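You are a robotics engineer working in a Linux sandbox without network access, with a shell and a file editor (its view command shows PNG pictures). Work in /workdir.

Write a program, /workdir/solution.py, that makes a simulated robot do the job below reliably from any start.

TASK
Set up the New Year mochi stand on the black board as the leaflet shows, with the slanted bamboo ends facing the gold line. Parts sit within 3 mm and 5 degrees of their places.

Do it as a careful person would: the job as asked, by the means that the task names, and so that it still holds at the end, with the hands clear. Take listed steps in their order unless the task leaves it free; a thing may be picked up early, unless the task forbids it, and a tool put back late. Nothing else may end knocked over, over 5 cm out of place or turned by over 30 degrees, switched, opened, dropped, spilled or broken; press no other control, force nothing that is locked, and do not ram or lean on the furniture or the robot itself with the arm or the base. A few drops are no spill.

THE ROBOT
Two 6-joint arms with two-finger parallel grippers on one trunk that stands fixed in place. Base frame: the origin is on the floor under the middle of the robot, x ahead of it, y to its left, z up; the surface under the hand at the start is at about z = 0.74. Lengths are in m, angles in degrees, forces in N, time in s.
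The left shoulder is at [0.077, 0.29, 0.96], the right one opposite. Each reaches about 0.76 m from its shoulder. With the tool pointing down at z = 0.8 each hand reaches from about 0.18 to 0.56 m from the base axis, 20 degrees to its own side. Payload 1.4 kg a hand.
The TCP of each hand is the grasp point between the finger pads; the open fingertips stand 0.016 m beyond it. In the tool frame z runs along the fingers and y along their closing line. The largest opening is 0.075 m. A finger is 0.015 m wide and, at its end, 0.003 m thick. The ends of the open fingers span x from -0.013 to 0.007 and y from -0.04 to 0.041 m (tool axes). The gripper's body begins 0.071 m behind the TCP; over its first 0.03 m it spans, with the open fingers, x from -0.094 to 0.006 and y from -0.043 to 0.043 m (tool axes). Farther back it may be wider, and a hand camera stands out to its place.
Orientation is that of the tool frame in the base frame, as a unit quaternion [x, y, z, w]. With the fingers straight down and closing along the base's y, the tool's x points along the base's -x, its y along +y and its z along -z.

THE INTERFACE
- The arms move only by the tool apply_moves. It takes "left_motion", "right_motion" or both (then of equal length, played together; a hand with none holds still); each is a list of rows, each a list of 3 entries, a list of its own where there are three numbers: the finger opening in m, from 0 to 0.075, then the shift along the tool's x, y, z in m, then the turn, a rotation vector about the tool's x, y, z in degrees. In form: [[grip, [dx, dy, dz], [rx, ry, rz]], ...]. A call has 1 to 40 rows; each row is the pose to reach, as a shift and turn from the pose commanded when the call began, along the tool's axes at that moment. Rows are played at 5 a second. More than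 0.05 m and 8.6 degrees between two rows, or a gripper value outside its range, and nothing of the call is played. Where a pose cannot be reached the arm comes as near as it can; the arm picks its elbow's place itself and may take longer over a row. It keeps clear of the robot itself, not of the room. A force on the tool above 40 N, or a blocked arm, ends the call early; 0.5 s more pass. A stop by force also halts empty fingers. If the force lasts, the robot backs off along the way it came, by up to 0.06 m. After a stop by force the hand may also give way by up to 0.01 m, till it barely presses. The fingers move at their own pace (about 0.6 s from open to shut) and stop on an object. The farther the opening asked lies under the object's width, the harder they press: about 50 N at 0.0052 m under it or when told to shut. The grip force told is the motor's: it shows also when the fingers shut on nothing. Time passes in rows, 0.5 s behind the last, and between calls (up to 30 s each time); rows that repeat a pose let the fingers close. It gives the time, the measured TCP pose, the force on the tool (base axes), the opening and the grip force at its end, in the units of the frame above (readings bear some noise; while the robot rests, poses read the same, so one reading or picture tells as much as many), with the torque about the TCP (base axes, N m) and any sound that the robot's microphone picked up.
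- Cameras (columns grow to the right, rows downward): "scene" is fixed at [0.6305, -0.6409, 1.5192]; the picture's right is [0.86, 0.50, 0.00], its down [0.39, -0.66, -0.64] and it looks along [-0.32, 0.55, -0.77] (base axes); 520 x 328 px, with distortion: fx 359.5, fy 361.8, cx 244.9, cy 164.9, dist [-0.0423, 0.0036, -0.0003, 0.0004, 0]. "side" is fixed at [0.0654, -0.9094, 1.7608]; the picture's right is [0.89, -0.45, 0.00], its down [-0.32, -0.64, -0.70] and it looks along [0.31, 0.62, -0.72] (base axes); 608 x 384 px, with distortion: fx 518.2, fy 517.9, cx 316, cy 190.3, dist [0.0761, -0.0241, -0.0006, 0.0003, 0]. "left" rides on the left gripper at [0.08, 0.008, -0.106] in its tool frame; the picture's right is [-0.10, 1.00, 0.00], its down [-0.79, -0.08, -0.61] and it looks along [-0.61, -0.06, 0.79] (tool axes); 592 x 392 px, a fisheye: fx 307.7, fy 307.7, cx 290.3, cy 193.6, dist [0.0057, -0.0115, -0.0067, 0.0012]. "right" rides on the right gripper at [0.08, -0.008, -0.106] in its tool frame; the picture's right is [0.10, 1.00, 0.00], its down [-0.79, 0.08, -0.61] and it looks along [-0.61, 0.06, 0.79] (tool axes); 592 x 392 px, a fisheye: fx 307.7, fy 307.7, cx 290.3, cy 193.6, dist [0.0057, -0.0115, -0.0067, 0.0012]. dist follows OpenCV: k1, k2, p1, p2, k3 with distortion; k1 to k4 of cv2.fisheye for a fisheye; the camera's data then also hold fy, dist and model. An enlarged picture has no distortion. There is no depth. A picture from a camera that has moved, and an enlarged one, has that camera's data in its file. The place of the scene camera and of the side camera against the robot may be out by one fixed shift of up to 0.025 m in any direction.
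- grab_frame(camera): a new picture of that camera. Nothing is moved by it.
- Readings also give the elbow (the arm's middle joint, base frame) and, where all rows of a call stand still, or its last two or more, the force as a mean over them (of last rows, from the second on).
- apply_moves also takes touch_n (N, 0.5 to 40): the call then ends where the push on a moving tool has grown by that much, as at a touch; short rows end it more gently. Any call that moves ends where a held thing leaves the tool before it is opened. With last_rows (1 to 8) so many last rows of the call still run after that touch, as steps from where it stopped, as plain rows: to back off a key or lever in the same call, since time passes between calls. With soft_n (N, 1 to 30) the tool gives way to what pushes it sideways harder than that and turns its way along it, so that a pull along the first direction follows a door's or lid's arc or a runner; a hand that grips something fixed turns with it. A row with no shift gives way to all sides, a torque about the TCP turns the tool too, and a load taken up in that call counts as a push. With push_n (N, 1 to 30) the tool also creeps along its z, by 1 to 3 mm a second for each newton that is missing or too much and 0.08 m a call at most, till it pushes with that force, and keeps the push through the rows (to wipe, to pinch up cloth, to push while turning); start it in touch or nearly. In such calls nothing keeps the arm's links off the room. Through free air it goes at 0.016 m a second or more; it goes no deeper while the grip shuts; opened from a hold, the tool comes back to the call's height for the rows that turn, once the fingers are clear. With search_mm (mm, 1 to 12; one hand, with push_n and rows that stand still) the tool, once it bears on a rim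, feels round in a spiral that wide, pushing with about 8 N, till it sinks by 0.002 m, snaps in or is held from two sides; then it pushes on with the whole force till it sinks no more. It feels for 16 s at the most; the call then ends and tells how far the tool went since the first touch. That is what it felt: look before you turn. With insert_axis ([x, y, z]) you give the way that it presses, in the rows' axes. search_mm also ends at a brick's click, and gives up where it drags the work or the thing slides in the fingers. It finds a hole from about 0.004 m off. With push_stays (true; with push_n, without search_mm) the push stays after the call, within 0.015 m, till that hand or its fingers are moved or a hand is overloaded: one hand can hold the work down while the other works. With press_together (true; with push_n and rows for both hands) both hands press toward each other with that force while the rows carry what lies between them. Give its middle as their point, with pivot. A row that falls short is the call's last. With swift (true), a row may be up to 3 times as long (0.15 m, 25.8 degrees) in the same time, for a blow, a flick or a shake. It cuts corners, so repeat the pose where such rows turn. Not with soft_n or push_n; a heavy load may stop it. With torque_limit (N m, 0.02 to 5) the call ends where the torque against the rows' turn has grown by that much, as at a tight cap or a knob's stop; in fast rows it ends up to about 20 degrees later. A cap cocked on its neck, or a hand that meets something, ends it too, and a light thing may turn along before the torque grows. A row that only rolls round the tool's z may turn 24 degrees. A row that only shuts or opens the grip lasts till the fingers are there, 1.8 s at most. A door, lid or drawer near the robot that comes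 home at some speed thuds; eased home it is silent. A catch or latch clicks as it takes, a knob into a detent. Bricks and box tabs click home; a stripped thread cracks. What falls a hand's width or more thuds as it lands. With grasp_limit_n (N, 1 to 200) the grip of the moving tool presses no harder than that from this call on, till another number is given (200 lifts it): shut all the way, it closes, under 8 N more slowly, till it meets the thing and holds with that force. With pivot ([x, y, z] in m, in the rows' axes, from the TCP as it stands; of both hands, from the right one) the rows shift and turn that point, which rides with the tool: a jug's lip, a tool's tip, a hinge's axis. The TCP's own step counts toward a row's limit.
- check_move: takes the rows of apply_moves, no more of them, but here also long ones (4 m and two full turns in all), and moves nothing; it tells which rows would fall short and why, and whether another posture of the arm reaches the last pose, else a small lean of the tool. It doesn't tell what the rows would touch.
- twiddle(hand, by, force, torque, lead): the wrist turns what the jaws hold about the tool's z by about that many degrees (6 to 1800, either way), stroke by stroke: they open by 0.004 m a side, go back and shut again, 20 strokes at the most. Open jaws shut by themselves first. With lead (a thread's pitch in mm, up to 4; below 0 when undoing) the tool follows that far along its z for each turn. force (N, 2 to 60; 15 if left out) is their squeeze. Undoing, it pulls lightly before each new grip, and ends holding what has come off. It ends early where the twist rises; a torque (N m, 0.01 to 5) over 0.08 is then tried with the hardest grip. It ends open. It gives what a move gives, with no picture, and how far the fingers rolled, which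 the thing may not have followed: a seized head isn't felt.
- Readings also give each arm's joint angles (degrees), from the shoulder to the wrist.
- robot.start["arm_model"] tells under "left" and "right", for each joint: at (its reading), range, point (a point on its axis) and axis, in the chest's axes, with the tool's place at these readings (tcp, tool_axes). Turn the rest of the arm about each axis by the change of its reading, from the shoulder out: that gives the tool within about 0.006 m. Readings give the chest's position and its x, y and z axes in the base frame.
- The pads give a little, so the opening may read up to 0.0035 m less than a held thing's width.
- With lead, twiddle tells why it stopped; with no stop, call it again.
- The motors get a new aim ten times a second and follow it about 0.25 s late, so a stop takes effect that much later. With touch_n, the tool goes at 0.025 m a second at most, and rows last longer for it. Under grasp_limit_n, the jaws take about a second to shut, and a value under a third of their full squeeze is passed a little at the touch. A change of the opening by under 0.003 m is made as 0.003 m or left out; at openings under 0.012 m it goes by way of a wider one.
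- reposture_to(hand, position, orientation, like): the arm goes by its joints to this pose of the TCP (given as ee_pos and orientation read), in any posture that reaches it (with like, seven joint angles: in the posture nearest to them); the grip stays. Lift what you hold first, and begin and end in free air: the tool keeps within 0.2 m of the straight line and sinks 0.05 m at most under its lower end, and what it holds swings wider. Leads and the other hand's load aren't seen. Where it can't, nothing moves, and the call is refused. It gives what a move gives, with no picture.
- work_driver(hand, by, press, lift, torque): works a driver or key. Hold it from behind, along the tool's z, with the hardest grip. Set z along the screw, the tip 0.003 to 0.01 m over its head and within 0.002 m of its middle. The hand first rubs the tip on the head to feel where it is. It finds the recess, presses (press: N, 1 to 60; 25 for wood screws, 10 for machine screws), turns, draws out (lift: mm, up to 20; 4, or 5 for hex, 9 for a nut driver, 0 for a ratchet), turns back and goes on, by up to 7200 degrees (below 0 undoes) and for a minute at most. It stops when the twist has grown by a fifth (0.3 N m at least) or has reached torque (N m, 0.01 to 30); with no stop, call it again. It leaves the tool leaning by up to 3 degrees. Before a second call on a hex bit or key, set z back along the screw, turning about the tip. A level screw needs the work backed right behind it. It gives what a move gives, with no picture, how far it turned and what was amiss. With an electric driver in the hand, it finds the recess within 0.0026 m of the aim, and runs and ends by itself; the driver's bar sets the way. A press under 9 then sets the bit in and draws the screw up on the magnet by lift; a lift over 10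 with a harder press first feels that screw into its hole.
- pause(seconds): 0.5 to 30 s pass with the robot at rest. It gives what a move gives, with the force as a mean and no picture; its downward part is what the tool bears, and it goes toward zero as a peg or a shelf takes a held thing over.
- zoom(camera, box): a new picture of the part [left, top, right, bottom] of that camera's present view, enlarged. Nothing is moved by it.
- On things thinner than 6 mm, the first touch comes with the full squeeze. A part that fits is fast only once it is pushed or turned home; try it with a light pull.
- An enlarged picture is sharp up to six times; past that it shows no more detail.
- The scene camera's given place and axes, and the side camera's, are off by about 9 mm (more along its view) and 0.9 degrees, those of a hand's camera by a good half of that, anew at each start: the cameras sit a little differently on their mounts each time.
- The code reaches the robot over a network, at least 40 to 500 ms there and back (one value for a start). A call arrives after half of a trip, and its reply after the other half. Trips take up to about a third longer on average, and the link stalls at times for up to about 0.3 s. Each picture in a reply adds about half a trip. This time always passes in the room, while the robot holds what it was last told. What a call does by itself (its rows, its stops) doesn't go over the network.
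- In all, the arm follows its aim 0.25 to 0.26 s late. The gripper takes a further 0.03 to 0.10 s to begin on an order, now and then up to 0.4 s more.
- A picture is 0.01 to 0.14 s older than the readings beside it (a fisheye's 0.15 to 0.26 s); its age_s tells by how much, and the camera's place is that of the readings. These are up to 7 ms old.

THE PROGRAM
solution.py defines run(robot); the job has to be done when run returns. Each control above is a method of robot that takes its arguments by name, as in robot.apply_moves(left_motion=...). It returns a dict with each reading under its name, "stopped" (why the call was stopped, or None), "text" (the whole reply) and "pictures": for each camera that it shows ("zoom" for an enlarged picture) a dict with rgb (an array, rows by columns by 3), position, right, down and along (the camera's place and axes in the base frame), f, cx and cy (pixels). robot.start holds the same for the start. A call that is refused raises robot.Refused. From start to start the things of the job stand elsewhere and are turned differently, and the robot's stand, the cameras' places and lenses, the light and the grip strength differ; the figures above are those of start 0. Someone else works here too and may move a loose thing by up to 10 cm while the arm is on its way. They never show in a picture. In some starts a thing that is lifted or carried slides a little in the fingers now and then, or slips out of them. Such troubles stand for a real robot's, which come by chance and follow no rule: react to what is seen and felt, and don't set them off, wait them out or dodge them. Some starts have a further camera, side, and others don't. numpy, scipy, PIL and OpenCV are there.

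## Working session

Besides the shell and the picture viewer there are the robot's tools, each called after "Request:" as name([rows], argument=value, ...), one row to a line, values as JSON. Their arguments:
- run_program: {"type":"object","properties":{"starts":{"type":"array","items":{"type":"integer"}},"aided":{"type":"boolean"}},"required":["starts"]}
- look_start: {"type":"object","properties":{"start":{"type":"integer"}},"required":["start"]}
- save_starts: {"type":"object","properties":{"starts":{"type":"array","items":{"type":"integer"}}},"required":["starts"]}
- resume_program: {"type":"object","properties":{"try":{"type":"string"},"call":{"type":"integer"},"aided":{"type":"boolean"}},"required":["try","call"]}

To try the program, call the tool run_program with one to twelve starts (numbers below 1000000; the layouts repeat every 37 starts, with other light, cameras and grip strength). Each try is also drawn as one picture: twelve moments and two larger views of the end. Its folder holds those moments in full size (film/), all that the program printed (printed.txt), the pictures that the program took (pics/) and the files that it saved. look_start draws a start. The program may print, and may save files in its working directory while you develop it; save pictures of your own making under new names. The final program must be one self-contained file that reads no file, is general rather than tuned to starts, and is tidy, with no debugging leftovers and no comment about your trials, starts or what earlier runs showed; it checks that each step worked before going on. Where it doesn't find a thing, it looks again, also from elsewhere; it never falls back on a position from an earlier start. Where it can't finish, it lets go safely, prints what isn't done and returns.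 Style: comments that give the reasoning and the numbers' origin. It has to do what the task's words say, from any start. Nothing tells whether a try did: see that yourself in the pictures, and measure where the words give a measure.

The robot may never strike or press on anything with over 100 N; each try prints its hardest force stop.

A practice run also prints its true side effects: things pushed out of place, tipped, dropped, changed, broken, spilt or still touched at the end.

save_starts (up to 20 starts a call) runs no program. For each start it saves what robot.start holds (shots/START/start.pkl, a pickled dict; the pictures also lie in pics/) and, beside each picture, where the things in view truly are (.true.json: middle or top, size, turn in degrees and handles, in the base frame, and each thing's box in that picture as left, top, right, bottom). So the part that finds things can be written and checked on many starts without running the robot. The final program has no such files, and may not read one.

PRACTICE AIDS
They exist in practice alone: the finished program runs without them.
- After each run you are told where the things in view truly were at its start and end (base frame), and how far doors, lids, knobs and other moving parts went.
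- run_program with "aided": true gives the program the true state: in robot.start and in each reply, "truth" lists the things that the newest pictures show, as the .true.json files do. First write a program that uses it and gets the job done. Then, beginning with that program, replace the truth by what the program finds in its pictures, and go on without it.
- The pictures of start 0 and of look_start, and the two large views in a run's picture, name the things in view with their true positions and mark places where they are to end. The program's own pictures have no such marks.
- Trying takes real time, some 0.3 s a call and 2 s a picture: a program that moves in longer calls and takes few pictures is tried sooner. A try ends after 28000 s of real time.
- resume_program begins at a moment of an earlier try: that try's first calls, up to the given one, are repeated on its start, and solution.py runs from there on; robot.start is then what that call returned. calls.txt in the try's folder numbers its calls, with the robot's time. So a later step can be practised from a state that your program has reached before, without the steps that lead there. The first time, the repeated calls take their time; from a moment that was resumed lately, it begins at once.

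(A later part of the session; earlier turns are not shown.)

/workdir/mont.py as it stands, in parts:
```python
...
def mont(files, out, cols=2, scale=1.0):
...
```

```bash
cd /workdir; cat tmp/parts.py; echo ------; cat tmp/t3.py; echo ------; cat tmp/t5.py; echo ------; cat tmp/t7.py; echo -----; cat tmp/t8.py; echo ----; cat tmp/shapes0.py; ls exp
```

```text
import sys; sys.path.insert(0,'tmp')
from tune import *
from types import SimpleNamespace as NS
HAND=[Solid(MM*np.array([(x,s*(37.5+y),z) for x,z,ys in((7,14,(0,3)),(-6,14,(0,3)),(7,-70,(2,26)),(-55,-38,(1,18)),(-94,-57,(2,26)),(-94,-70,(2,26)),(7,-57,(2,26))) for y in ys])) for s in(1,-1)]+[cuboid((-94,9),(-45,45),(-90,-68))]
err,b=pickle.load(open('tmp/err2.pkl','rb')); stub=Stub(load_start(2)); arms={s:Arm(stub,s) for s in err}
S,am,tr=pickle.load(open('runs/007_start2/shots.pkl','rb'))
W=b@inv(standing(.502,-.045,.762))
def view(i):
    s=S[i]; a=arms[s['side']]; a.errors=err[a.side]; a.q,a.aim=s['q'],s['aim']
    return View(s['pic'],inv(W)@a.tool()@a.seat(),[(1,inv(W)@a.tool(),HAND,.003)])
def observations(name,dyaw=0):
    out=[]
    for i,s in enumerate(S):
        if s['tag']==name:
            t=s['truth']; T=standing(*t['centre'][:2],t['foot_top_z'][0],(t['yaw']+dyaw)*DEG); out.append([view(i),T,T])
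    return out
def relocate(obs,sh,sp=np.array([.004,.004,.002,.005,.005,.05])):
    # common offset of all views of one thing
    for key in set(tuple(o[2][:2,3]) for o in obs):
        G=[o for o in obs if tuple(o[2][:2,3])==key]
        F=[fit([o[0]],sh,o[2],sp) for o in G]; D=np.array([offset(f.pose,G[0][2]) for f in F])
        print(np.c_[D*[1e3,1e3,1e3,57,57,57],[f.quality for f in F]])
        for o,f in zip(G,F): o[1]=f.pose; o[2]=nudged(o[2],np.median(D,0))
def square(w,z): return rectangle((-w,w),(-w,w),z)
def quarters(pts): return [np.array(pts,float)@turn(2,k*np.pi/2).T for k in range(4)]
def rectify(v,T,origin,u,w,ru,rw,ppm=8,grid=5):
    a=np.arange(ru[0],ru[1],1/ppm); c=np.arange(rw[1],rw[0],-1/ppm)
    P=(np.array(origin)+a[None,:,None]*np.array(u)+c[:,None,None]*np.array(w))*MM
    uv=v.project(P@T[:3,:3].T+T[:3,3]).astype(np.float32)
    im=cv2.remap(np.ascontiguousarray(v.rgb[...,::-1]),uv,None,cv2.INTER_CUBIC); im=(255*(im/255.)**.75).astype(np.uint8); ov=im.copy()
    for g in range(-200,200,grid):
        x=int(round((g-ru[0])*ppm)); y=int(round((rw[1]-g)*ppm)); col=(255,0,0) if g%(2*grid)==0 else (255,255,0)
        cv2.line(ov,(x,0),(x,9999),col,1); cv2.line(ov,(0,y),(9999,y),col,1)
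    im=cv2.addWeighted(im,.7,ov,.3,0)
    for g in range(-200,200,2*grid):
        x=int(round((g-ru[0])*ppm)); y=int(round((rw[1]-g)*ppm))
        cv2.putText(im,str(g),(x+2,12),0,.4,(255,255,255),1,cv2.LINE_AA); cv2.putText(im,str(g),(2,y-2),0,.4,(255,255,255),1,cv2.LINE_AA)
    return im
X,Y,Z=np.eye(3)
------
import sys; sys.path.insert(0,'tmp')
from tune import *
from t2 import *
from types import SimpleNamespace as NS
def make(p):
    p=NS(**p)
    slab=cuboid((p.xf,p.xb),(-130,130),(-22,0))
    block=Solid(MM*np.array([c for w,z in((p.bw,0),(p.bw,p.bs),(p.bt,p.bh)) for c in rectangle((-w,w),(-w,w),z)]))
    marks=[figure(ellipse([p.rx,y,p.gz],[r,0,0],[0,r,0]),WARM,3,r<22) for y in(-p.ry,p.ry) for r in(p.ro,p.ri)]
    marks+=[figure(rectangle((p.l0,p.l1),(-p.ly,p.ly),p.gz),WARM,4)]
    marks+=[figure(rectangle((p.sx-p.sw,p.sx+p.sw),y,p.gz),WARM) for y in((p.s0,p.s1),(-p.s1,-p.s0))]
    return Shape([slab,block],marks,[(block,RED),(slab,COOL)],3)
par=dict(xf=-70,xb=82,bw=22.8,bs=8.3,bt=21.3,bh=10,rx=0,ry=98,gz=0.2,ro=24,ri=20.2,l0=-64,l1=-60,ly=122,sx=66,sw=4,s0=7.6,s1=20)
obs=[[View(s['pic'],o['cam0'],[(1,pose(s['R'],s['p']),HAND,.006)]),o['T'],o['T']] for st in DATA for s,o in DATA[st][::2]]
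B=make(par); print(np.mean([calib(st,B,verbose=False)[0] for st in DATA],0))
par=tune(make,par,[k for k in par if k!='ry'],obs,[.02]*3+[.1]*3,4,reach=[.001]*3+[.004]*3)
B=make(par); print(np.mean([calib(st,B,verbose=False)[0] for st in DATA],0))
sheet(obs[::11],B,cols=3,n=600)
------
from parts import *
def ped(p):
    p=NS(**p)
    walls=[Solid(MM*c) for c in quarters([(x,s*x,z) for s in(1,-1) for x,z in((28,0),(28,48),(p.ch,48),(p.wi,p.cz),(p.wi,0))])]
    marks=[figure(square(28,48),LIGHT),figure(square(p.wi,p.cz),LIGHT,hollow=True)]
    marks+=[figure(c,RED,1.5) for c in quarters(ellipse([28.2,0,p.dz],[0,p.dr,0],[0,0,p.dr]))]
    marks+=[edge_points(np.array([c[0]])*MM,np.array([c[1]])*MM,unit(c[:1]*[1,1,0]),ANY,2*MM) for c in quarters([(28,28,2),(28,28,46)])]
    return Shape(walls,marks)
par=dict(ch=24.4,wi=23,cz=46.6,dz=24,dr=9)
obs=observations('wooden pedestal'); relocate(obs,ped(par))
par=tune(ped,par,['wi','cz','dz','dr'],obs,[.001]*3+[.005,.005,.01],5); relocate(obs,ped(par))
A=[fitsize(crop(draw(v,[(ped(par),T)],2),v,ped(par),T),380) for v,T,_ in obs]
def octagon(w,c,z): return np.vstack(quarters([(w,-c,z),(w,c,z)]))
def dish(p):
    p=NS(**p)
    O,I=octagon(p.w,p.c,p.h),octagon(p.wi,p.ci,p.h)
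    walls=[Solid(MM*np.array([(*q[:2],z) for q in(O[i-1],O[i],I[i-1],I[i]) for z in(p.under,p.h)])) for i in range(8)]
    floor=Solid(MM*np.vstack([octagon(p.w,p.c,p.under),octagon(p.w,p.c,p.fl-.5)]))
    marks=[figure(O,LIGHT,3),figure(I,LIGHT,3,True),figure(np.vstack(quarters([(p.ro,0,p.fl)])),RED,3),figure(np.vstack(quarters([(p.ri,0,p.fl)])),RED,3,True),figure(octagon(p.w,p.c,p.under),ANY,3)]
    return Shape(walls+[floor,cuboid((-22,22),(-22,22),(0,p.under))],marks)
par=dict(w=52,c=36.4,wi=48.6,ci=34,h=26,under=8,fl=11,ro=48,ri=39.5)
obs=observations('offering dish'); relocate(obs,dish(par))
par=tune(dish,par,['c','wi','ci','under','fl','ro','ri'],obs,[.001]*3+[.005,.005,.01],6); relocate(obs,dish(par))
A+=[fitsize(crop(draw(v,[(dish(par),T)],2),v,dish(par),T),380) for v,T,_ in obs]
mont(A,'tmp/a.png',5)
------
from parts import *
A=[]
def show(obs,sh,n=300): A.extend(fitsize(crop(draw(v,[(sh,T)],2,2),v,sh,T),n) for v,T,_ in obs)
sp=np.array([.004,.004,.001,.003,.003,.001])
def mochi(R,H):
    zs=np.array([0,.12,.3,.5,.7,.87,1])
    def make(p):
        body=lathe([(p[f'r{i}'],z*H) for i,z in enumerate(zs)],sides=40)
        return Shape([body],[],[(body,PALE)],1.5)
    return make,{f'r{i}':r*R for i,r in enumerate([.8,.93,1,.99,.9,.76,.5])}
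for name,R,H in(('large round mochi',29,23),('small round mochi',22,19)):
    make,par=mochi(R,H); obs=observations(name); relocate(obs,make(par),sp)
    par=tune(make,par,list(par),obs,[.001,.001,.0002,.003,.003,.001],6,quiet=True); relocate(obs,make(par),sp); show(obs,make(par)); print(np.array(list(par.values()))/R)
def orange(p):
    p=NS(**p)
    body=lathe([(p.r0,0),(p.r1,p.z1),(p.r2,p.z2),(p.r3,p.z3),(p.r4,24.5)],sides=40)
    pts=[(p.x0,0),(p.x1,p.y1),(p.x2,p.y2),(p.x3,0),(p.x2,-p.y2),(p.x1,-p.y1)]
    leaf=Solid(MM*np.array([(x,y,p.lz+p.ls*x/10-d) for x,y in pts for d in(0,.6)]))
    return Shape([body,leaf],[],[(body,WARM),(leaf,GREEN)],1)
par=dict(r0=11.5,r1=15.5,z1=9,r2=15.5,z2=15,r3=12,z3=23,r4=8,x0=-.5,x1=4.5,y1=4,x2=10.5,y2=3.6,x3=14.5,lz=25.5,ls=1)
obs=observations('little orange'); sp[5]=.1; relocate(obs,orange(par),sp)
par=tune(orange,par,list(par),obs,[.001,.001,.0002,.003,.003,.01],8,quiet=True); relocate(obs,orange(par),sp); show(obs,orange(par))
def posy(p):
    p=NS(**p)
    pot=lathe([(p.r,0),(p.r,p.h-.7),(p.r-.7,p.h)],sides=32); solids=[pot]; outl=[]
    marks=[figure(ellipse([0,0,p.h+.2],[p.g,0,0],[0,p.g,0]),GREEN)]
    for zb in(p.b1,p.b2):
        for s in(1,-1):
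            m=figure(ellipse([0,0,zb+s*p.bw],[p.r+.3,0,0],[0,p.r+.3,0]),DARK); m[:,6:9]=[0,0,s]; marks.append(m)
    for x,y,z in((p.x0,0,p.z0),(p.x1,p.y1,p.z1),(p.x1,-p.y1,p.z2)):
        cut=ellipse([x,y,z],[p.s,0,p.s*p.k/5],[0,p.s,0],24)
        st=Solid(MM*np.vstack([cut,cut*[1,1,0]+[0,0,p.h]])); solids.append(st); outl.append((st,GREEN))
        marks+=[figure(ellipse([x,y,z+.2],[r,0,r*p.k/5],[0,r,0],24),LIGHT,1.5,r<5) for r in(p.co,p.ci)]
    return Shape(solids,marks,outl+[(pot,ANY)])
par=dict(r=18,h=32,g=17,b1=13,b2=23,bw=.8,x0=7,x1=-4,y1=6.3,z0=92,z1=74,z2=63,s=6.2,k=7.2,co=5.9,ci=3.7)
obs=observations('bamboo posy',90); sp=np.array([.003,.003,.001,.003,.003,.02]); relocate(obs,posy(par),sp)
par=tune(posy,par,list(par),obs,[.001,.001,.0003,.003,.003,.01],9,quiet=True); relocate(obs,posy(par),sp); show(obs,posy(par))
def fan(p):
    p=NS(**p)
    ang=np.linspace(-p.a,p.a,11)*DEG; rim=np.c_[0*ang,p.R*np.sin(ang),p.z+p.R*np.cos(ang)]; hub=np.array([0,0,p.z])
    leaf=Solid(MM*np.vstack([np.vstack([rim,hub])+[s*p.t,0,0] for s in(1,-1)])); stem=cuboid((-p.st,p.st),(-p.w,p.w),(0,p.top))
    marks=[]
    for s in(1,-1):
        for i in(1,2,3,4,6,7,8,9):
            out=np.array([[0,np.cos(ang[i]),-np.sin(ang[i])]])*(1 if i in(1,3,6,8) else -1); d=[s*(p.t+.1),0,0]
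            marks.append(edge_points(MM*(hub*.7+rim[i:i+1]*.3+d),MM*(rim[i:i+1]+d),out,RED,3*MM))
    return Shape([leaf,stem],marks,[(leaf,WARM),(stem,RED)])
par=dict(a=65,R=52,z=108,t=1.5,st=2,w=5,top=116)
obs=observations('paper fan',90); sp=np.array([.003,.003,.001,.02,.02,.02]); relocate(obs,fan(par),sp)
par=tune(fan,par,['a','z','t','st','w'],obs,[.001,.001,.0003,.01,.01,.01],6,quiet=True); relocate(obs,fan(par),sp); show(obs,fan(par))
mont(A,'tmp/a.png',5)
-----
from parts import *
A=[]
def show(obs,sh,n=300): A.extend(fitsize(crop(draw(v,[(sh,T)],2,2),v,sh,T),n) for v,T,_ in obs)
sp=np.array([.002,.002,.001,.003,.003,.001])
def mochi(R,H):
    zs=np.array([0,.06,.15,.3,.45,.62,.78,.9,1])
    def make(p):
        body=lathe([(p[f'r{i}'],z*H) for i,z in enumerate(zs)],sides=40)
        return Shape([body],[],[(body,PALE)],1.5)
    return make,{f'r{i}':r*R for i,r in enumerate([.8,.91,.965,1,1,.96,.87,.74,.5])}
for name,R,H in(('large round mochi',29,23),('small round mochi',22,19)):
    make,par=mochi(R,H); obs=observations(name); relocate(obs,make(par),sp)
    par=tune(make,par,list(par),obs,[.001,.001,.0002,.003,.003,.001],8,quiet=True); relocate(obs,make(par),sp); show(obs,make(par)); print(np.array(list(par.values()))/R)
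# fingers
for i in(20,54,56):
    s=S[i]; a=arms[s['side']]; a.errors=err[a.side]; v=View(s['pic'],a.seat()); print(s['w'])
    A.append(fitsize(rectify(v,np.eye(4),[7,0,0],Y,Z,(-50,50) if i!=56 else(-25,25),(-60,40) if i!=56 else(-25,25),6 if i!=56 else 12),600))
mont(A[:10],'tmp/a.png',5); mont(A[10:],'tmp/b.png',3); mont(['tmp/a.png','tmp/b.png'],'tmp/a.png',1)
----
def board_shape(p=None):
    slab=cuboid((-70,82),(-130,130),(-22,0))
    block=Solid(MM*np.array([c for w,z in((22.8,0),(22.8,8.3),(21.3,10)) for c in rectangle((-w,w),(-w,w),z)]))
    marks=[figure(ellipse([0,y,0],[r,0,0],[0,r,0]),WARM,3,r<22) for y in(-98,98) for r in(24,20.2)]
    marks+=[figure(rectangle((-64,-60),(-122,122),0),WARM,4)]
    marks+=[figure(rectangle((62,70),y,0),WARM) for y in((7.6,20),(-20,-7.6))]
    top=Solid(MM*np.array(rectangle((-70,82),(-130,130),0)+rectangle((-70,82),(-130,130),-22)))
    return Shape([slab,block],marks,[(block,RED),(slab,COOL)],3)
base.py
e1.py
e2.py
e3.py
e4.py
e5.py
log.py
vis.py
```

View /workdir/start0/pics/000_scene.png

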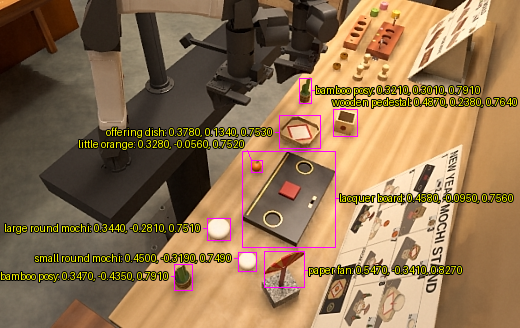

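```bash
cd /workdir; cat exp/e4.py 2>/dev/null | head -120; cat exp/e5.py | head -100; ls runs/007_start2 runs/007_start2/pics | head -50
```

```text
import pickle
SHOTS=[]
def truth(robot,name): return [t for t in robot.start['truth'] if t['name']==name]
def shoot(a,tag,box=None,**kw):
    r=a.robot.grab_frame(camera=a.side) if box is None else a.robot.zoom(camera=a.side,box=box)
    pic=list(r['pictures'].values())[0]
    SHOTS.append(dict(tag=tag,side=a.side,pic=pic,q=a.q.copy(),aim=a.aim.copy(),rep=a.reported,w=a.width,**kw))
    return pic
def view_pose(a,target,yaw,tilt,dist,off,side=0):
    R=turn(2,yaw*DEG)@turn(1,-tilt*DEG)@FINGERS_DOWN
    d=R@unit(np.array([-np.sin(off*DEG),np.sin(side*DEG),np.cos(off*DEG)]))
    return pose(R,target-d*dist-R@a.seat()[:3,3])
def jgo(a,q,rest=3):
    n=int(np.abs(q-a.joints()).max()/(4*DEG))+2
    return a.follow(np.linspace(a.joints(),q,n+1)[1:],rest)
def fish(a,P):
    C=apply(inv(a.tool()@a.seat()),P); r=np.hypot(C[0],C[1]); t=np.arctan2(r,C[2])
    return C[:2]/r*t*307.7+[296,196],np.linalg.norm(C)
def run(robot):
    A={s:Arm(robot,s) for s in('left','right')}
    park={s:pose(turn(2,-a.kin.sign*50*DEG)@FINGERS_DOWN,[0.22,-0.52*a.kin.sign,0.99]) for s,a in A.items()}
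    for s in A: A[s].reposture(park[s])
    rng=np.random.default_rng(2)
    things=[t for t in robot.start['truth'] if t['name'] in('wooden pedestal','offering dish','large round mochi','small round mochi','little orange','paper fan','bamboo posy','lacquer board')]
    for s,a in A.items():
        for t in sorted(things,key=lambda t:t['centre'][1]):
            c=np.array(t['centre'])
            if (c[1]>0)!=(s=='left'): continue
            size=max(t['size'])*(1e-3 if max(t['size'])>2 else 1)
            cand=[]
            for i in range(3000):
                T=view_pose(a,c,rng.uniform(-170,170),rng.uniform(-15,50),rng.uniform(0.17,0.33),rng.uniform(8,26))
                q=a.joints_for(T); cam=T@a.seat()
                zmin=0.935 if s=='right' else 0.875
                if a.room(q)<4*DEG or T[2,3]<zmin or not 0.15<T[0,3]<0.52 or cam[2,3]<zmin+0.03 or cam[0,3]>0.56 or abs(T[1,3])>0.55 or np.hypot(*T[:2,3])<0.28: continue
                cand.append((q,unit(cam[:3,3]-c),np.linalg.norm(cam[:3,3]-c)))
            if not cand: print('none',t['name']); continue
            D=np.array([k[1] for k in cand]); L=np.array([k[2] for k in cand]); pick=[int(np.argmax(D[:,2]-L))]
            for i in range(4): pick.append(int(np.argmax(np.linalg.norm(D[:,None]-D[pick],axis=2).min(1)-L)))
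            for i in pick:
                q=cand[i][0]
                P=a.tool(np.linspace(a.joints(),q,12))[:,:3,3]
                if P[:,2].min()<zmin-0.01 or P[:,0].max()>0.54:
                    jgo(a,a.joints_for(pose(turn(1,-10*DEG)@FINGERS_DOWN,[0.36,-0.25*a.kin.sign,1.0])),0)
                st=jgo(a,q,4)
                if st: print(st); a.reposture(a.tool(q))
                uv,d=fish(a,c); h=max(52,307*(size*0.62+0.012)/d)
                if t['name']=='lacquer board': shoot(a,t['name'],truth=t); h=80
                box=[int(max(0,uv[0]-h)),int(max(0,uv[1]-h)),int(min(592,uv[0]+h)),int(min(392,uv[1]+h))]
                shoot(a,t['name'],box,truth=t)
        # small corrections
        B=np.array(truth(robot,'lacquer board')[0]['centre'])
        T=pose(turn(1,-15*DEG)@FINGERS_DOWN,[0.42,B[1],0.95]); jgo(a,a.joints_for(T))
        for w in(0.075,0.05,0.025,0.0):
            a.set_grip(w,4); shoot(a,'fingers',[200,110,390,290])
        a.set_grip(0.075)
        tol=np.array([.5*MM,.5*MM,1.5*MM,1*DEG,1*DEG,1*DEG])
        for k in range(5):
            G=shifted(T,np.r_[rng.uniform(-3,3,2)*MM,-0.008*(k+1)]); a.line(G,0.04); out=[]
            for i in range(6):
                e=offset(G,a.tool()); out.append('(%.1f %.1f %.1f|%.1f)'%(*e[:3]/MM,np.abs(e[3:]).max()/DEG))
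                if (np.abs(e)<tol).all(): break
                a.nudge(G,np.zeros(3),tol)
            print(s[0],*out)
        a.line(T); jgo(a,a.joints_for(park[s]),0)
    pickle.dump((SHOTS,robot.start['arm_model'],robot.start['truth']),open('shots.pkl','wb'))

def jgo(a,q,rest=3):
    n=int(np.abs(q-a.joints()).max()/(4*DEG))+2
    return a.follow(np.linspace(a.joints(),q,n+1)[1:],rest)
def run(robot):
    robot=Logged(robot)
    A={s:Arm(robot,s) for s in('left','right')}
    park={s:pose(turn(2,-a.kin.sign*50*DEG)@FINGERS_DOWN,[0.22,-0.52*a.kin.sign,0.99]) for s,a in A.items()}
    for s in A: A[s].reposture(park[s])
    a=A['left']; rng=np.random.default_rng(0); L=[]
    def note(tag,G): L.append(dict(tag=tag,q=a.q.copy(),aim=a.aim.copy(),way=a.way.copy(),e=offset(G,a.tool())))
    for P,tilt in(([0.47,0.1,0.90],20),([0.38,0.2,0.90],5)):
        T=pose(turn(2,-20*DEG)@turn(1,-tilt*DEG)@FINGERS_DOWN,P); jgo(a,a.joints_for(shifted(T,[0,0,.05])))
        for rep in range(5):
            for name,share in(('fast',[.5,1]),('mid',np.linspace(.2,1,5)),('slow',np.linspace(1/15,1,15)),('ease',[.3,.55,.75,.88,.95,.98,1]),('steps',None),('degauss',None)):
                G=shifted(T,np.r_[0,0,rng.uniform(-.005,.005)]); H=shifted(G,[0,0,.03])
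                a.line(H,rest=0); note('up',H)
                if name=='steps':
                    for k in(.01,.005,0): a.follow(a.joints_for(shifted(G,[0,0,k]))[None],1); note('step',shifted(G,[0,0,k]))
                elif name=='degauss':
                    a.line(G,rest=0); g=a.joints_for(G)
                    a.play([a.aim_for(g,(-1)**(k+1)*f) for k,f in enumerate(np.linspace(1.5,0.6,10)) for _ in(0,1)]+[a.aim_for(g,0)]*2); a.way=np.zeros(6); note(name,G)
                else:
                    a.follow(a.joints_for(shifted(G,np.outer(1-np.array(share),[0,0,.03]))),2); note(name,G)
    pickle.dump(L,open('lag.pkl','wb'))
    # what happens when a row falls short
    T=pose(turn(1,-10*DEG)@FINGERS_DOWN,[0.36,0.3,0.98]); jgo(a,a.joints_for(T))
    def rows(d): return [[0.075,(T[:3,:3].T@np.array(d)*k/8).tolist(),[0,0,0]] for k in range(1,9)]
    for d in([0,0,0.2],[0,0,0],[0,0,-0.1]):
        r=robot.apply_moves(left_motion=rows(d)); print(r['stopped'],r['left_ee_pos'],[k for k in r if 'short' in k])
    a.read(r); a.reposture(T)
    for d in([-0.25,-0.2,0],[0,0,0],[0.1,0.08,0]):
        r=robot.apply_moves(left_motion=rows(d)); print(r['stopped'],r['left_ee_pos'],[k for k in r if 'short' in k])
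runs/007_start2:
calls.txt
film
film.png
pics
printed.txt
shots.pkl
solution.py

runs/007_start2/pics:
000_left.json
000_left.png
000_right.json
000_right.png
000_scene.json
000_scene.png
000_side.json
000_side.png
005_zoom.json
005_zoom.png
009_zoom.json
009_zoom.png
012_zoom.json
012_zoom.png
016_zoom.json
016_zoom.png
019_zoom.json
019_zoom.png
022_zoom.json
022_zoom.png
025_zoom.json
025_zoom.png
029_zoom.json
029_zoom.png
032_zoom.json
032_zoom.png
035_zoom.json
035_zoom.png
039_zoom.json
039_zoom.png
043_zoom.json
043_zoom.png
046_zoom.json
046_zoom.png
048_zoom.json
048_zoom.png
051_zoom.json
051_zoom.png
055_zoom.json
055_zoom.png
```

```bash
cd /workdir; cat mont.py; python3 -c "
from mont import mont
mont(['start0/pics/000_left.png','start0/pics/000_right.png','shots/5/pics/000_left.png','shots/5/pics/000_right.png','shots/11/pics/000_left.png','shots/11/pics/000_right.png'],'tmp/a.png',2)"; ls shots/5/pics; cat shots/5/pics/000_scene.true.json | head -c 3000
```

```text
import sys, cv2, numpy as np
def mont(files, out, cols=2, scale=1.0):
    ims=[cv2.imread(f) if isinstance(f,str) else f for f in files]
    h=max(i.shape[0] for i in ims); w=max(i.shape[1] for i in ims)
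    rows=(len(ims)+cols-1)//cols
    M=np.zeros((rows*h,cols*w,3),np.uint8)
    for k,i in enumerate(ims):
        r,c=divmod(k,cols); M[r*h:r*h+i.shape[0],c*w:c*w+i.shape[1]]=i
    if scale!=1: M=cv2.resize(M,None,fx=scale,fy=scale,interpolation=cv2.INTER_CUBIC if scale>1 else cv2.INTER_AREA)
    cv2.imwrite(out,M)
if __name__=='__main__':
    mont(sys.argv[4:],sys.argv[1],int(sys.argv[2]),float(sys.argv[3]))
000_left.json
000_left.png
000_left.true.json
000_right.json
000_right.png
000_right.true.json
000_scene.json
000_scene.png
000_scene.true.json
000_side.json
000_side.png
000_side.true.json
{"time_s": 0.0, "things": [{"name": "wooden pedestal", "centre": [0.417, 0.002, 0.764], "size": [0.056, 0.056, 0.048], "yaw": 52.0, "tilt": 0, "foot_top_z": [0.74, 0.788], "box": [195, 168, 215, 191]}, {"name": "offering dish", "centre": [0.597, 0.229, 0.753], "size": [0.104, 0.104, 0.026], "yaw": 51.0, "tilt": 0, "foot_top_z": [0.74, 0.766], "box": [201, 124, 220, 139]}, {"name": "large round mochi", "centre": [0.454, -0.361, 0.751], "size": [0.058, 0.055, 0.023], "yaw": 30.0, "tilt": 0, "foot_top_z": [0.74, 0.763], "box": [276, 237, 299, 256]}, {"name": "small round mochi", "centre": [0.562, -0.477, 0.749], "size": [0.044, 0.042, 0.019], "yaw": -130.0, "tilt": 0, "foot_top_z": [0.74, 0.759], "box": [339, 249, 356, 263]}, {"name": "little orange", "centre": [0.459, -0.281, 0.752], "size": [0.031, 0.029, 0.024], "yaw": 52.0, "tilt": 0, "foot_top_z": [0.74, 0.765], "box": [265, 221, 276, 233]}, {"name": "paper fan", "centre": [0.696, -0.369, 0.827], "size": [0.094, 0.004, 0.16], "yaw": -104.0, "tilt": 1, "foot_top_z": [0.747, 0.907], "box": [351, 166, 370, 208]}, {"name": "bamboo posy", "centre": [0.482, 0.144, 0.791], "size": [0.036, 0.036, 0.101], "yaw": -139.0, "tilt": 0, "foot_top_z":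 [0.74, 0.841], "box": [195, 139, 204, 161]}, {"name": "bamboo posy", "centre": [0.598, -0.304, 0.791], "size": [0.036, 0.036, 0.101], "yaw": 64.0, "tilt": 0, "foot_top_z": [0.74, 0.841], "box": [307, 189, 321, 220]}, {"name": "thumb nut", "centre": [0.452, 0.535, 0.749], "size": [0.03, 0.03, 0.018], "yaw": 90.0, "tilt": 0, "foot_top_z": [0.74, 0.758]}, {"name": "lacquer board", "centre": [0.558, -0.095, 0.756], "size": [0.26, 0.152, 0.032], "yaw": -90.0, "tilt": 0, "foot_top_z": [0.74, 0.772], "box": [218, 158, 305, 216]}, {"name": "wooden pusher", "centre": [0.542, 0.515, 0.768], "size": [0.036, 0.036, 0.055], "yaw": 90.0, "tilt": 0, "foot_top_z": [0.74, 0.795], "box": [164, 98, 174, 112]}, {"name": "thumb nut", "centre": [0.452, 0.615, 0.749], "size": [0.03, 0.03, 0.018], "yaw": 90.0, "tilt": 0, "foot_top_z": [0.74, 0.758]}, {"name": "wooden pusher", "centre": [0.542, 0.6, 0.768], "size": [0.036, 0.036, 0.055], "yaw": 90.0, "tilt": 0, "foot_top_z": [0.74, 0.795]}, {"name": "wooden pusher", "centre": [0.622, 0.565, 0.768], "size": [0.036, 0.036, 0.055], "yaw": 90.0, "tilt": 0, "foot_top_z": [0.74, 0.795], "box": [176, 96, 185, 103]}, {"name": "stone holder", "centre": [0.698, -0.369, 0.757], "size": [0.066, 0.056, 0.034], "yaw": -104.0, "tilt": 0, "foot_top_z": [0.74, 0.774], "box": [340, 198, 370, 224]}]}
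```

View /workdir/tmp/a.png

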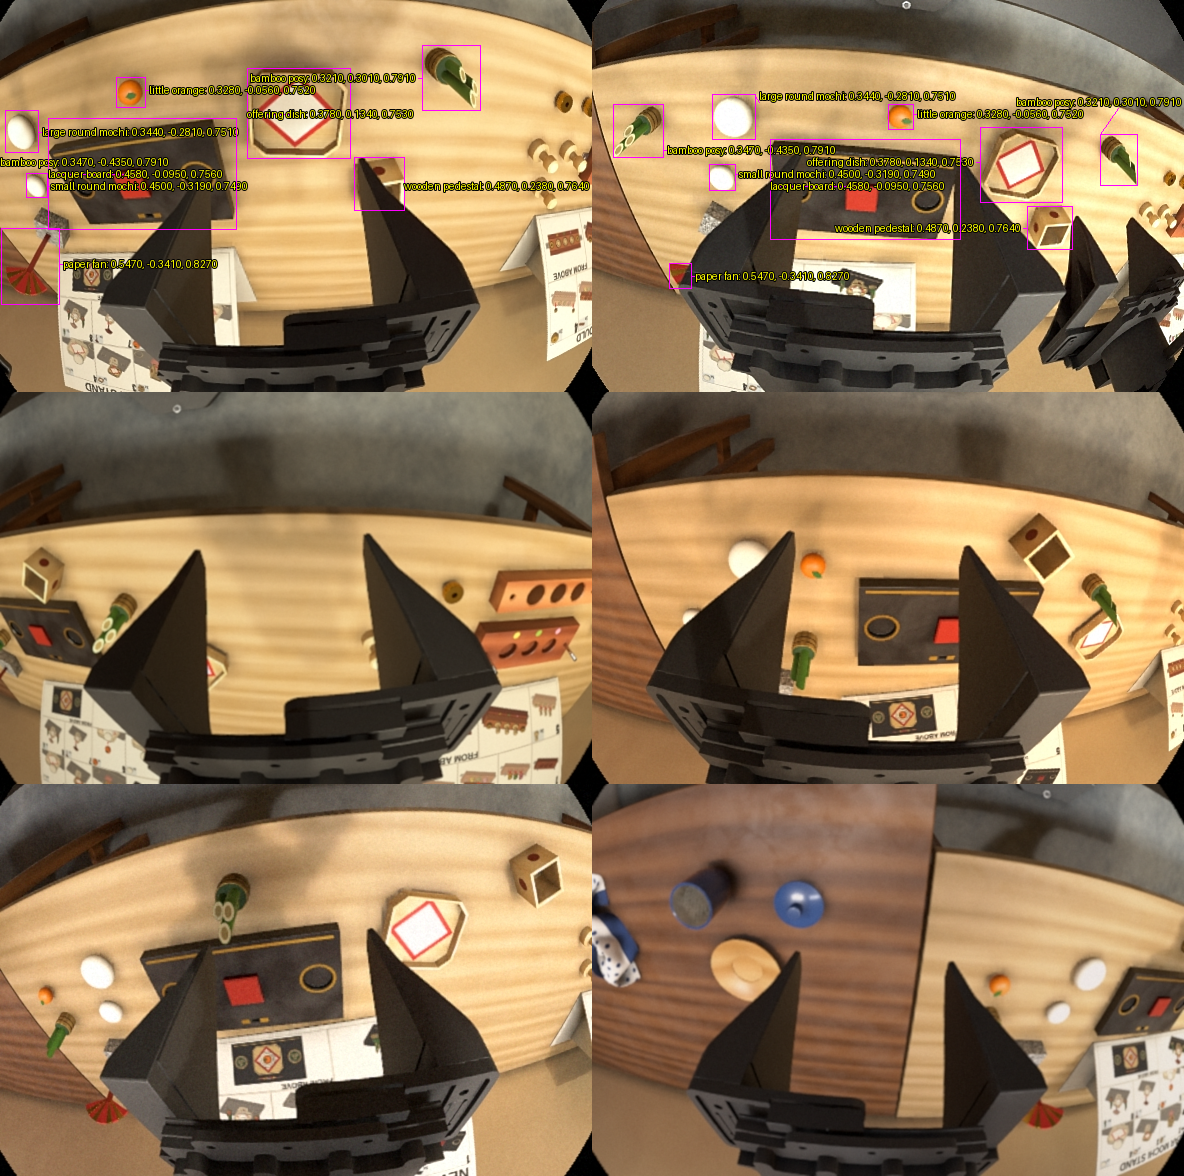

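```bash
cd /workdir; cat > tmp/lay.py <<'E'
import json,glob,pickle,numpy as np
def layout(n):
    T={}
    for f in glob.glob(f'/workdir/shots/{n}/pics/*.true.json'):
        for t in json.load(open(f))['things']:
            T[(t['name'],tuple(t['centre']))]=t
    return list(T.values())
if __name__=='__main__':
  short={'wooden pedestal':'ped','offering dish':'dish','large round mochi':'L','small round mochi':'S','little orange':'O','paper fan':'fan','bamboo posy':'P','lacquer board':'B'}
  others={}
  for n in range(20):
    L=layout(n); s=pickle.load(open(f'/workdir/shots/{n}/start.pkl','rb'))
    out=[]
    for k in ['lacquer board']+list(short)[:-1]:
        for t in L:
            if t['name']==k: out.append('%s(%.2f %.2f %d)'%(short[k],*t['centre'][:2],t['yaw']))
    for t in L:
        if t['name'] not in short and t['name']!='stone holder': others.setdefault(t['name'],[]).append((n,t['centre'],t['size'],t['yaw']))
    print(n,*out)
  for k,v in others.items():
    C=np.array([c for _,c,_,_ in v]); print(k,len(v),C.min(0),C.max(0),v[0][2])
E
python3 tmp/lay.py; ls runs/00[1-5]*/pics | head -60
```

```text
0 B(0.46 -0.10 -90) ped(0.49 0.24 9) dish(0.38 0.13 -95) L(0.34 -0.28 -64) S(0.45 -0.32 103) O(0.33 -0.06 90) fan(0.55 -0.34 -122) P(0.32 0.30 -132) P(0.35 -0.43 -126)
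1 B(0.51 0.06 -90) ped(0.38 0.03 28) dish(0.54 0.33 95) L(0.51 -0.32 -127) S(0.47 -0.14 -167) O(0.35 0.13 64) fan(0.58 -0.21 -90) P(0.41 0.39 28) P(0.38 -0.09 -167)
2 B(0.51 -0.04 -90) ped(0.41 0.22 93) dish(0.54 0.24 86) L(0.35 -0.11 -61) S(0.39 -0.35 46) O(0.36 0.05 -117) fan(0.53 -0.33 -96) P(0.50 0.36 110) P(0.47 -0.45 104)
3 B(0.46 0.01 -90) ped(0.40 0.43 128) dish(0.56 0.30 -111) L(0.35 -0.23 178) S(0.61 -0.32 107) O(0.31 0.04 -41) fan(0.49 -0.30 -117) P(0.39 0.22 -6) P(0.32 -0.11 9)
4 B(0.46 -0.10 -90) ped(0.34 0.12 131) dish(0.56 0.18 42) L(0.38 -0.32 -11) S(0.32 -0.03 -17) O(0.49 -0.45 -113) fan(0.49 -0.36 -55) P(0.44 0.20 154) P(0.36 -0.46 -20)
5 B(0.56 -0.10 -90) ped(0.42 0.00 52) dish(0.60 0.23 51) L(0.45 -0.36 30) S(0.56 -0.48 -130) O(0.46 -0.28 52) fan(0.70 -0.37 -104) P(0.48 0.14 -139) P(0.60 -0.30 64)
6 B(0.51 0.06 -90) ped(0.66 0.29 32) dish(0.50 0.28 -164) L(0.44 -0.17 65) S(0.39 -0.26 -166) O(0.51 -0.26 -115) fan(0.58 -0.21 -91) P(0.35 0.17 78) P(0.39 -0.04 -135)
7 B(0.46 -0.04 -90) ped(0.45 0.34 -73) dish(0.34 0.34 -81) L(0.41 -0.44 53) S(0.33 -0.28 -18) O(0.34 -0.17 81) fan(0.55 -0.24 -110) P(0.32 0.00 118) P(0.34 -0.07 -13)
8 B(0.46 -0.10 -90) ped(0.32 0.11 -100) dish(0.41 0.25 -31) L(0.57 -0.46 112) S(0.35 -0.51 -24) O(0.42 -0.27 -72) fan(0.49 -0.34 -108) P(0.57 0.29 54) P(0.33 -0.29 126)
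9 B(0.46 -0.04 -90) ped(0.34 0.33 171) dish(0.51 0.29 136) L(0.32 0.05 98) S(0.41 -0.33 54) O(0.45 -0.41 -58) fan(0.53 -0.24 -101) P(0.32 0.13 -75) P(0.31 -0.43 50)
10 B(0.46 -0.04 -90) ped(0.39 0.19 -107) dish(0.51 0.37 -80) L(0.40 -0.38 -114) S(0.29 -0.10 179) O(0.51 -0.29 -86) fan(0.59 -0.32 -114) P(0.36 0.27 72) P(0.32 -0.21 -25)
11 B(0.51 0.01 -90) ped(0.37 0.41 -151) dish(0.45 0.24 -99) L(0.45 -0.22 -18) S(0.53 -0.24 176) O(0.47 -0.37 -43) fan(0.64 -0.27 -95) P(0.37 0.02 -75) P(0.55 -0.37 27)
12 B(0.51 0.06 -90) ped(0.36 0.05 40) dish(0.55 0.36 -167) L(0.46 -0.17 -19) S(0.31 -0.16 180) O(0.33 -0.06 128) fan(0.58 -0.20 -83) P(0.43 0.39 -144) P(0.46 -0.29 -165)
13 B(0.46 -0.04 -90) ped(0.32 0.28 127) dish(0.45 0.20 125) L(0.30 -0.30 75) S(0.32 -0.41 -70) O(0.33 -0.04 16) fan(0.60 -0.32 -57) P(0.30 0.15 113) P(0.52 -0.29 55)
14 B(0.46 -0.04 -90) ped(0.32 -0.10 -131) dish(0.38 0.20 87) L(0.54 -0.43 168) S(0.35 -0.29 140) O(0.34 -0.47 -72) fan(0.55 -0.33 -119) P(0.32 0.04 99) P(0.46 -0.28 84)
15 B(0.56 -0.10 -90) ped(0.43 0.08 -175) dish(0.60 0.24 93) L(0.40 -0.08 135) S(0.42 -0.23 96) O(0.40 -0.16 -119) fan(0.61 -0.34 -122) P(0.50 0.09 -70) P(0.53 -0.43 63)
16 B(0.46 -0.04 -90) ped(0.54 0.35 9) dish(0.51 0.19 0) L(0.66 -0.24 -22) S(0.42 -0.44 -168) O(0.33 -0.06 74) fan(0.45 -0.24 -99) P(0.39 0.18 142) P(0.53 -0.30 -178)
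17 B(0.51 0.01 -90) ped(0.55 0.36 -175) dish(0.49 0.24 123) L(0.41 -0.32 87) S(0.38 -0.20 47) O(0.69 -0.36 -127) fan(0.53 -0.24 -84) P(0.35 0.14 -177) P(0.37 -0.12 -41)
18 B(0.51 0.01 -90) ped(0.37 0.17 -46) dish(0.53 0.33 172) L(0.39 -0.18 -148) S(0.37 -0.03 -134) O(0.35 0.07 137) fan(0.50 -0.20 -116) P(0.40 0.39 -81) P(0.69 -0.26 -18)
19 B(0.46 0.10 -90) ped(0.33 0.24 4) dish(0.61 0.38 158) L(0.32 0.14 -56) S(0.34 -0.14 -169) O(0.32 0.04 102) fan(0.51 -0.20 -89) P(0.36 0.34 -89) P(0.41 -0.07 74)
teacup lid 8 [ 0.32  -0.69   0.755] [ 0.37  -0.59   0.755] [0.062, 0.062, 0.031]
blue teacup 7 [ 0.29  -0.8    0.773] [ 0.34  -0.7    0.773] [0.058, 0.057, 0.066]
wooden saucer 5 [ 0.42  -0.78   0.748] [ 0.47  -0.68   0.748] [0.11, 0.11, 0.016]
thumb nut 4 [0.352 0.535 0.749] [0.452 0.635 0.749] [0.03, 0.03, 0.018]
wooden pusher 5 [0.442 0.515 0.768] [0.622 0.615 0.768] [0.036, 0.036, 0.055]
mochi stand leaflet 8 [ 0.663 -0.127  0.873] [0.722 0.115 0.873] [0.42, 0.193, 0.265]
runs/001_start0/pics:
000_left.json
000_left.png
000_right.json
000_right.png
000_scene.json
000_scene.png
000_side.json
000_side.png
001_zoom.json
001_zoom.png
002_zoom.json
002_zoom.png
003_zoom.json
003_zoom.png
004_zoom.json
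004_zoom.png
005_zoom.json
005_zoom.png
006_zoom.json
006_zoom.png
007_zoom.json
007_zoom.png
008_zoom.json
008_zoom.png
009_zoom.json
009_zoom.png
010_zoom.json
010_zoom.png
011_zoom.json
011_zoom.png

runs/003_start15/pics:
000_left.json
000_left.png
000_right.json
000_right.png
000_scene.json
000_scene.png
000_side.json
000_side.png
001_zoom.json
001_zoom.png
002_zoom.json
002_zoom.png
003_zoom.json
003_zoom.png
004_zoom.json
004_zoom.png
005_zoom.json
005_zoom.png
006_zoom.json
006_zoom.png
007_zoom.json
007_zoom.png
008_zoom.json
008_zoom.png
013_right.json
013_right.png
014_zoom.json
```

```bash
cd /workdir; python3 -c "
from mont import mont
import glob
mont(sorted(glob.glob('runs/001_start0/pics/*zoom.png'))[:11],'tmp/a.png',4,0.8)"; for r in runs/008_start0; do tail -30 $r/printed.txt; done; ls runs/008_start0; grep -n -B2 -A14 "short" runs/008_start0/log.txt | tail -120
```

```text
None [0.3594, 0.3005, 1.074] []
None [0.3569, 0.3007, 1.0736] []
None [0.3571, 0.3011, 0.97] []
None [0.1084, 0.1009, 0.9767] []
None [0.1085, 0.1004, 0.9771] []
None [0.2098, 0.1817, 0.9804] []
calls.txt
film
film.png
lag.pkl
log.txt
pics
printed.txt
solution.py
3348-left_joint angles: [-0.1, 8.1, 0.0, 73.1, 86.3, 90.2, 0.3]
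3349-left_elbow: [0.117, 0.3001, 1.2212]
3350:left hand out of reach, approached as far as the arm can: row 4 (row 4: joint 4 at its end (1 is at the shoulder); short by 0.014 m and 0.0 degrees)
3351-right_ee_pos: [0.2207, -0.521, 0.9907]
3352-right_orientation: [0.423, 0.906, -0.009, -0.002]
3353-right_contact_force: [-0.5, -0.6, -0.5]
3354-right_moment: [0.02, -0.02, 0.0]
3355-right_gripper_width: 0.075
3356-right_grasp_force: 0.1
3357-right_joint angles: [-52.9, 9.6, 0.0, 91.7, 78.4, 91.0, -2.8]
3358-right_elbow: [0.0991, -0.3509, 1.22]
3359-left joints allow a turn about the tool's z of: [120.0, -120.0]
3360-chest position: [0.0001, -0.0, 0.96]
3361-chest axes: [[1.0, 0.0, 0.0], [0.0, 1.0, 0.0], [0.0, 0.0, 1.0]]
3362---- 157 apply_moves left_motion=8 rows, last [0.075, 0.0, 0.0, 0.0, 0.0, 0.0, 0.0]
3363-time_s: 287.0
3364-left_ee_pos: [0.3569, 0.3007, 1.0736]
```

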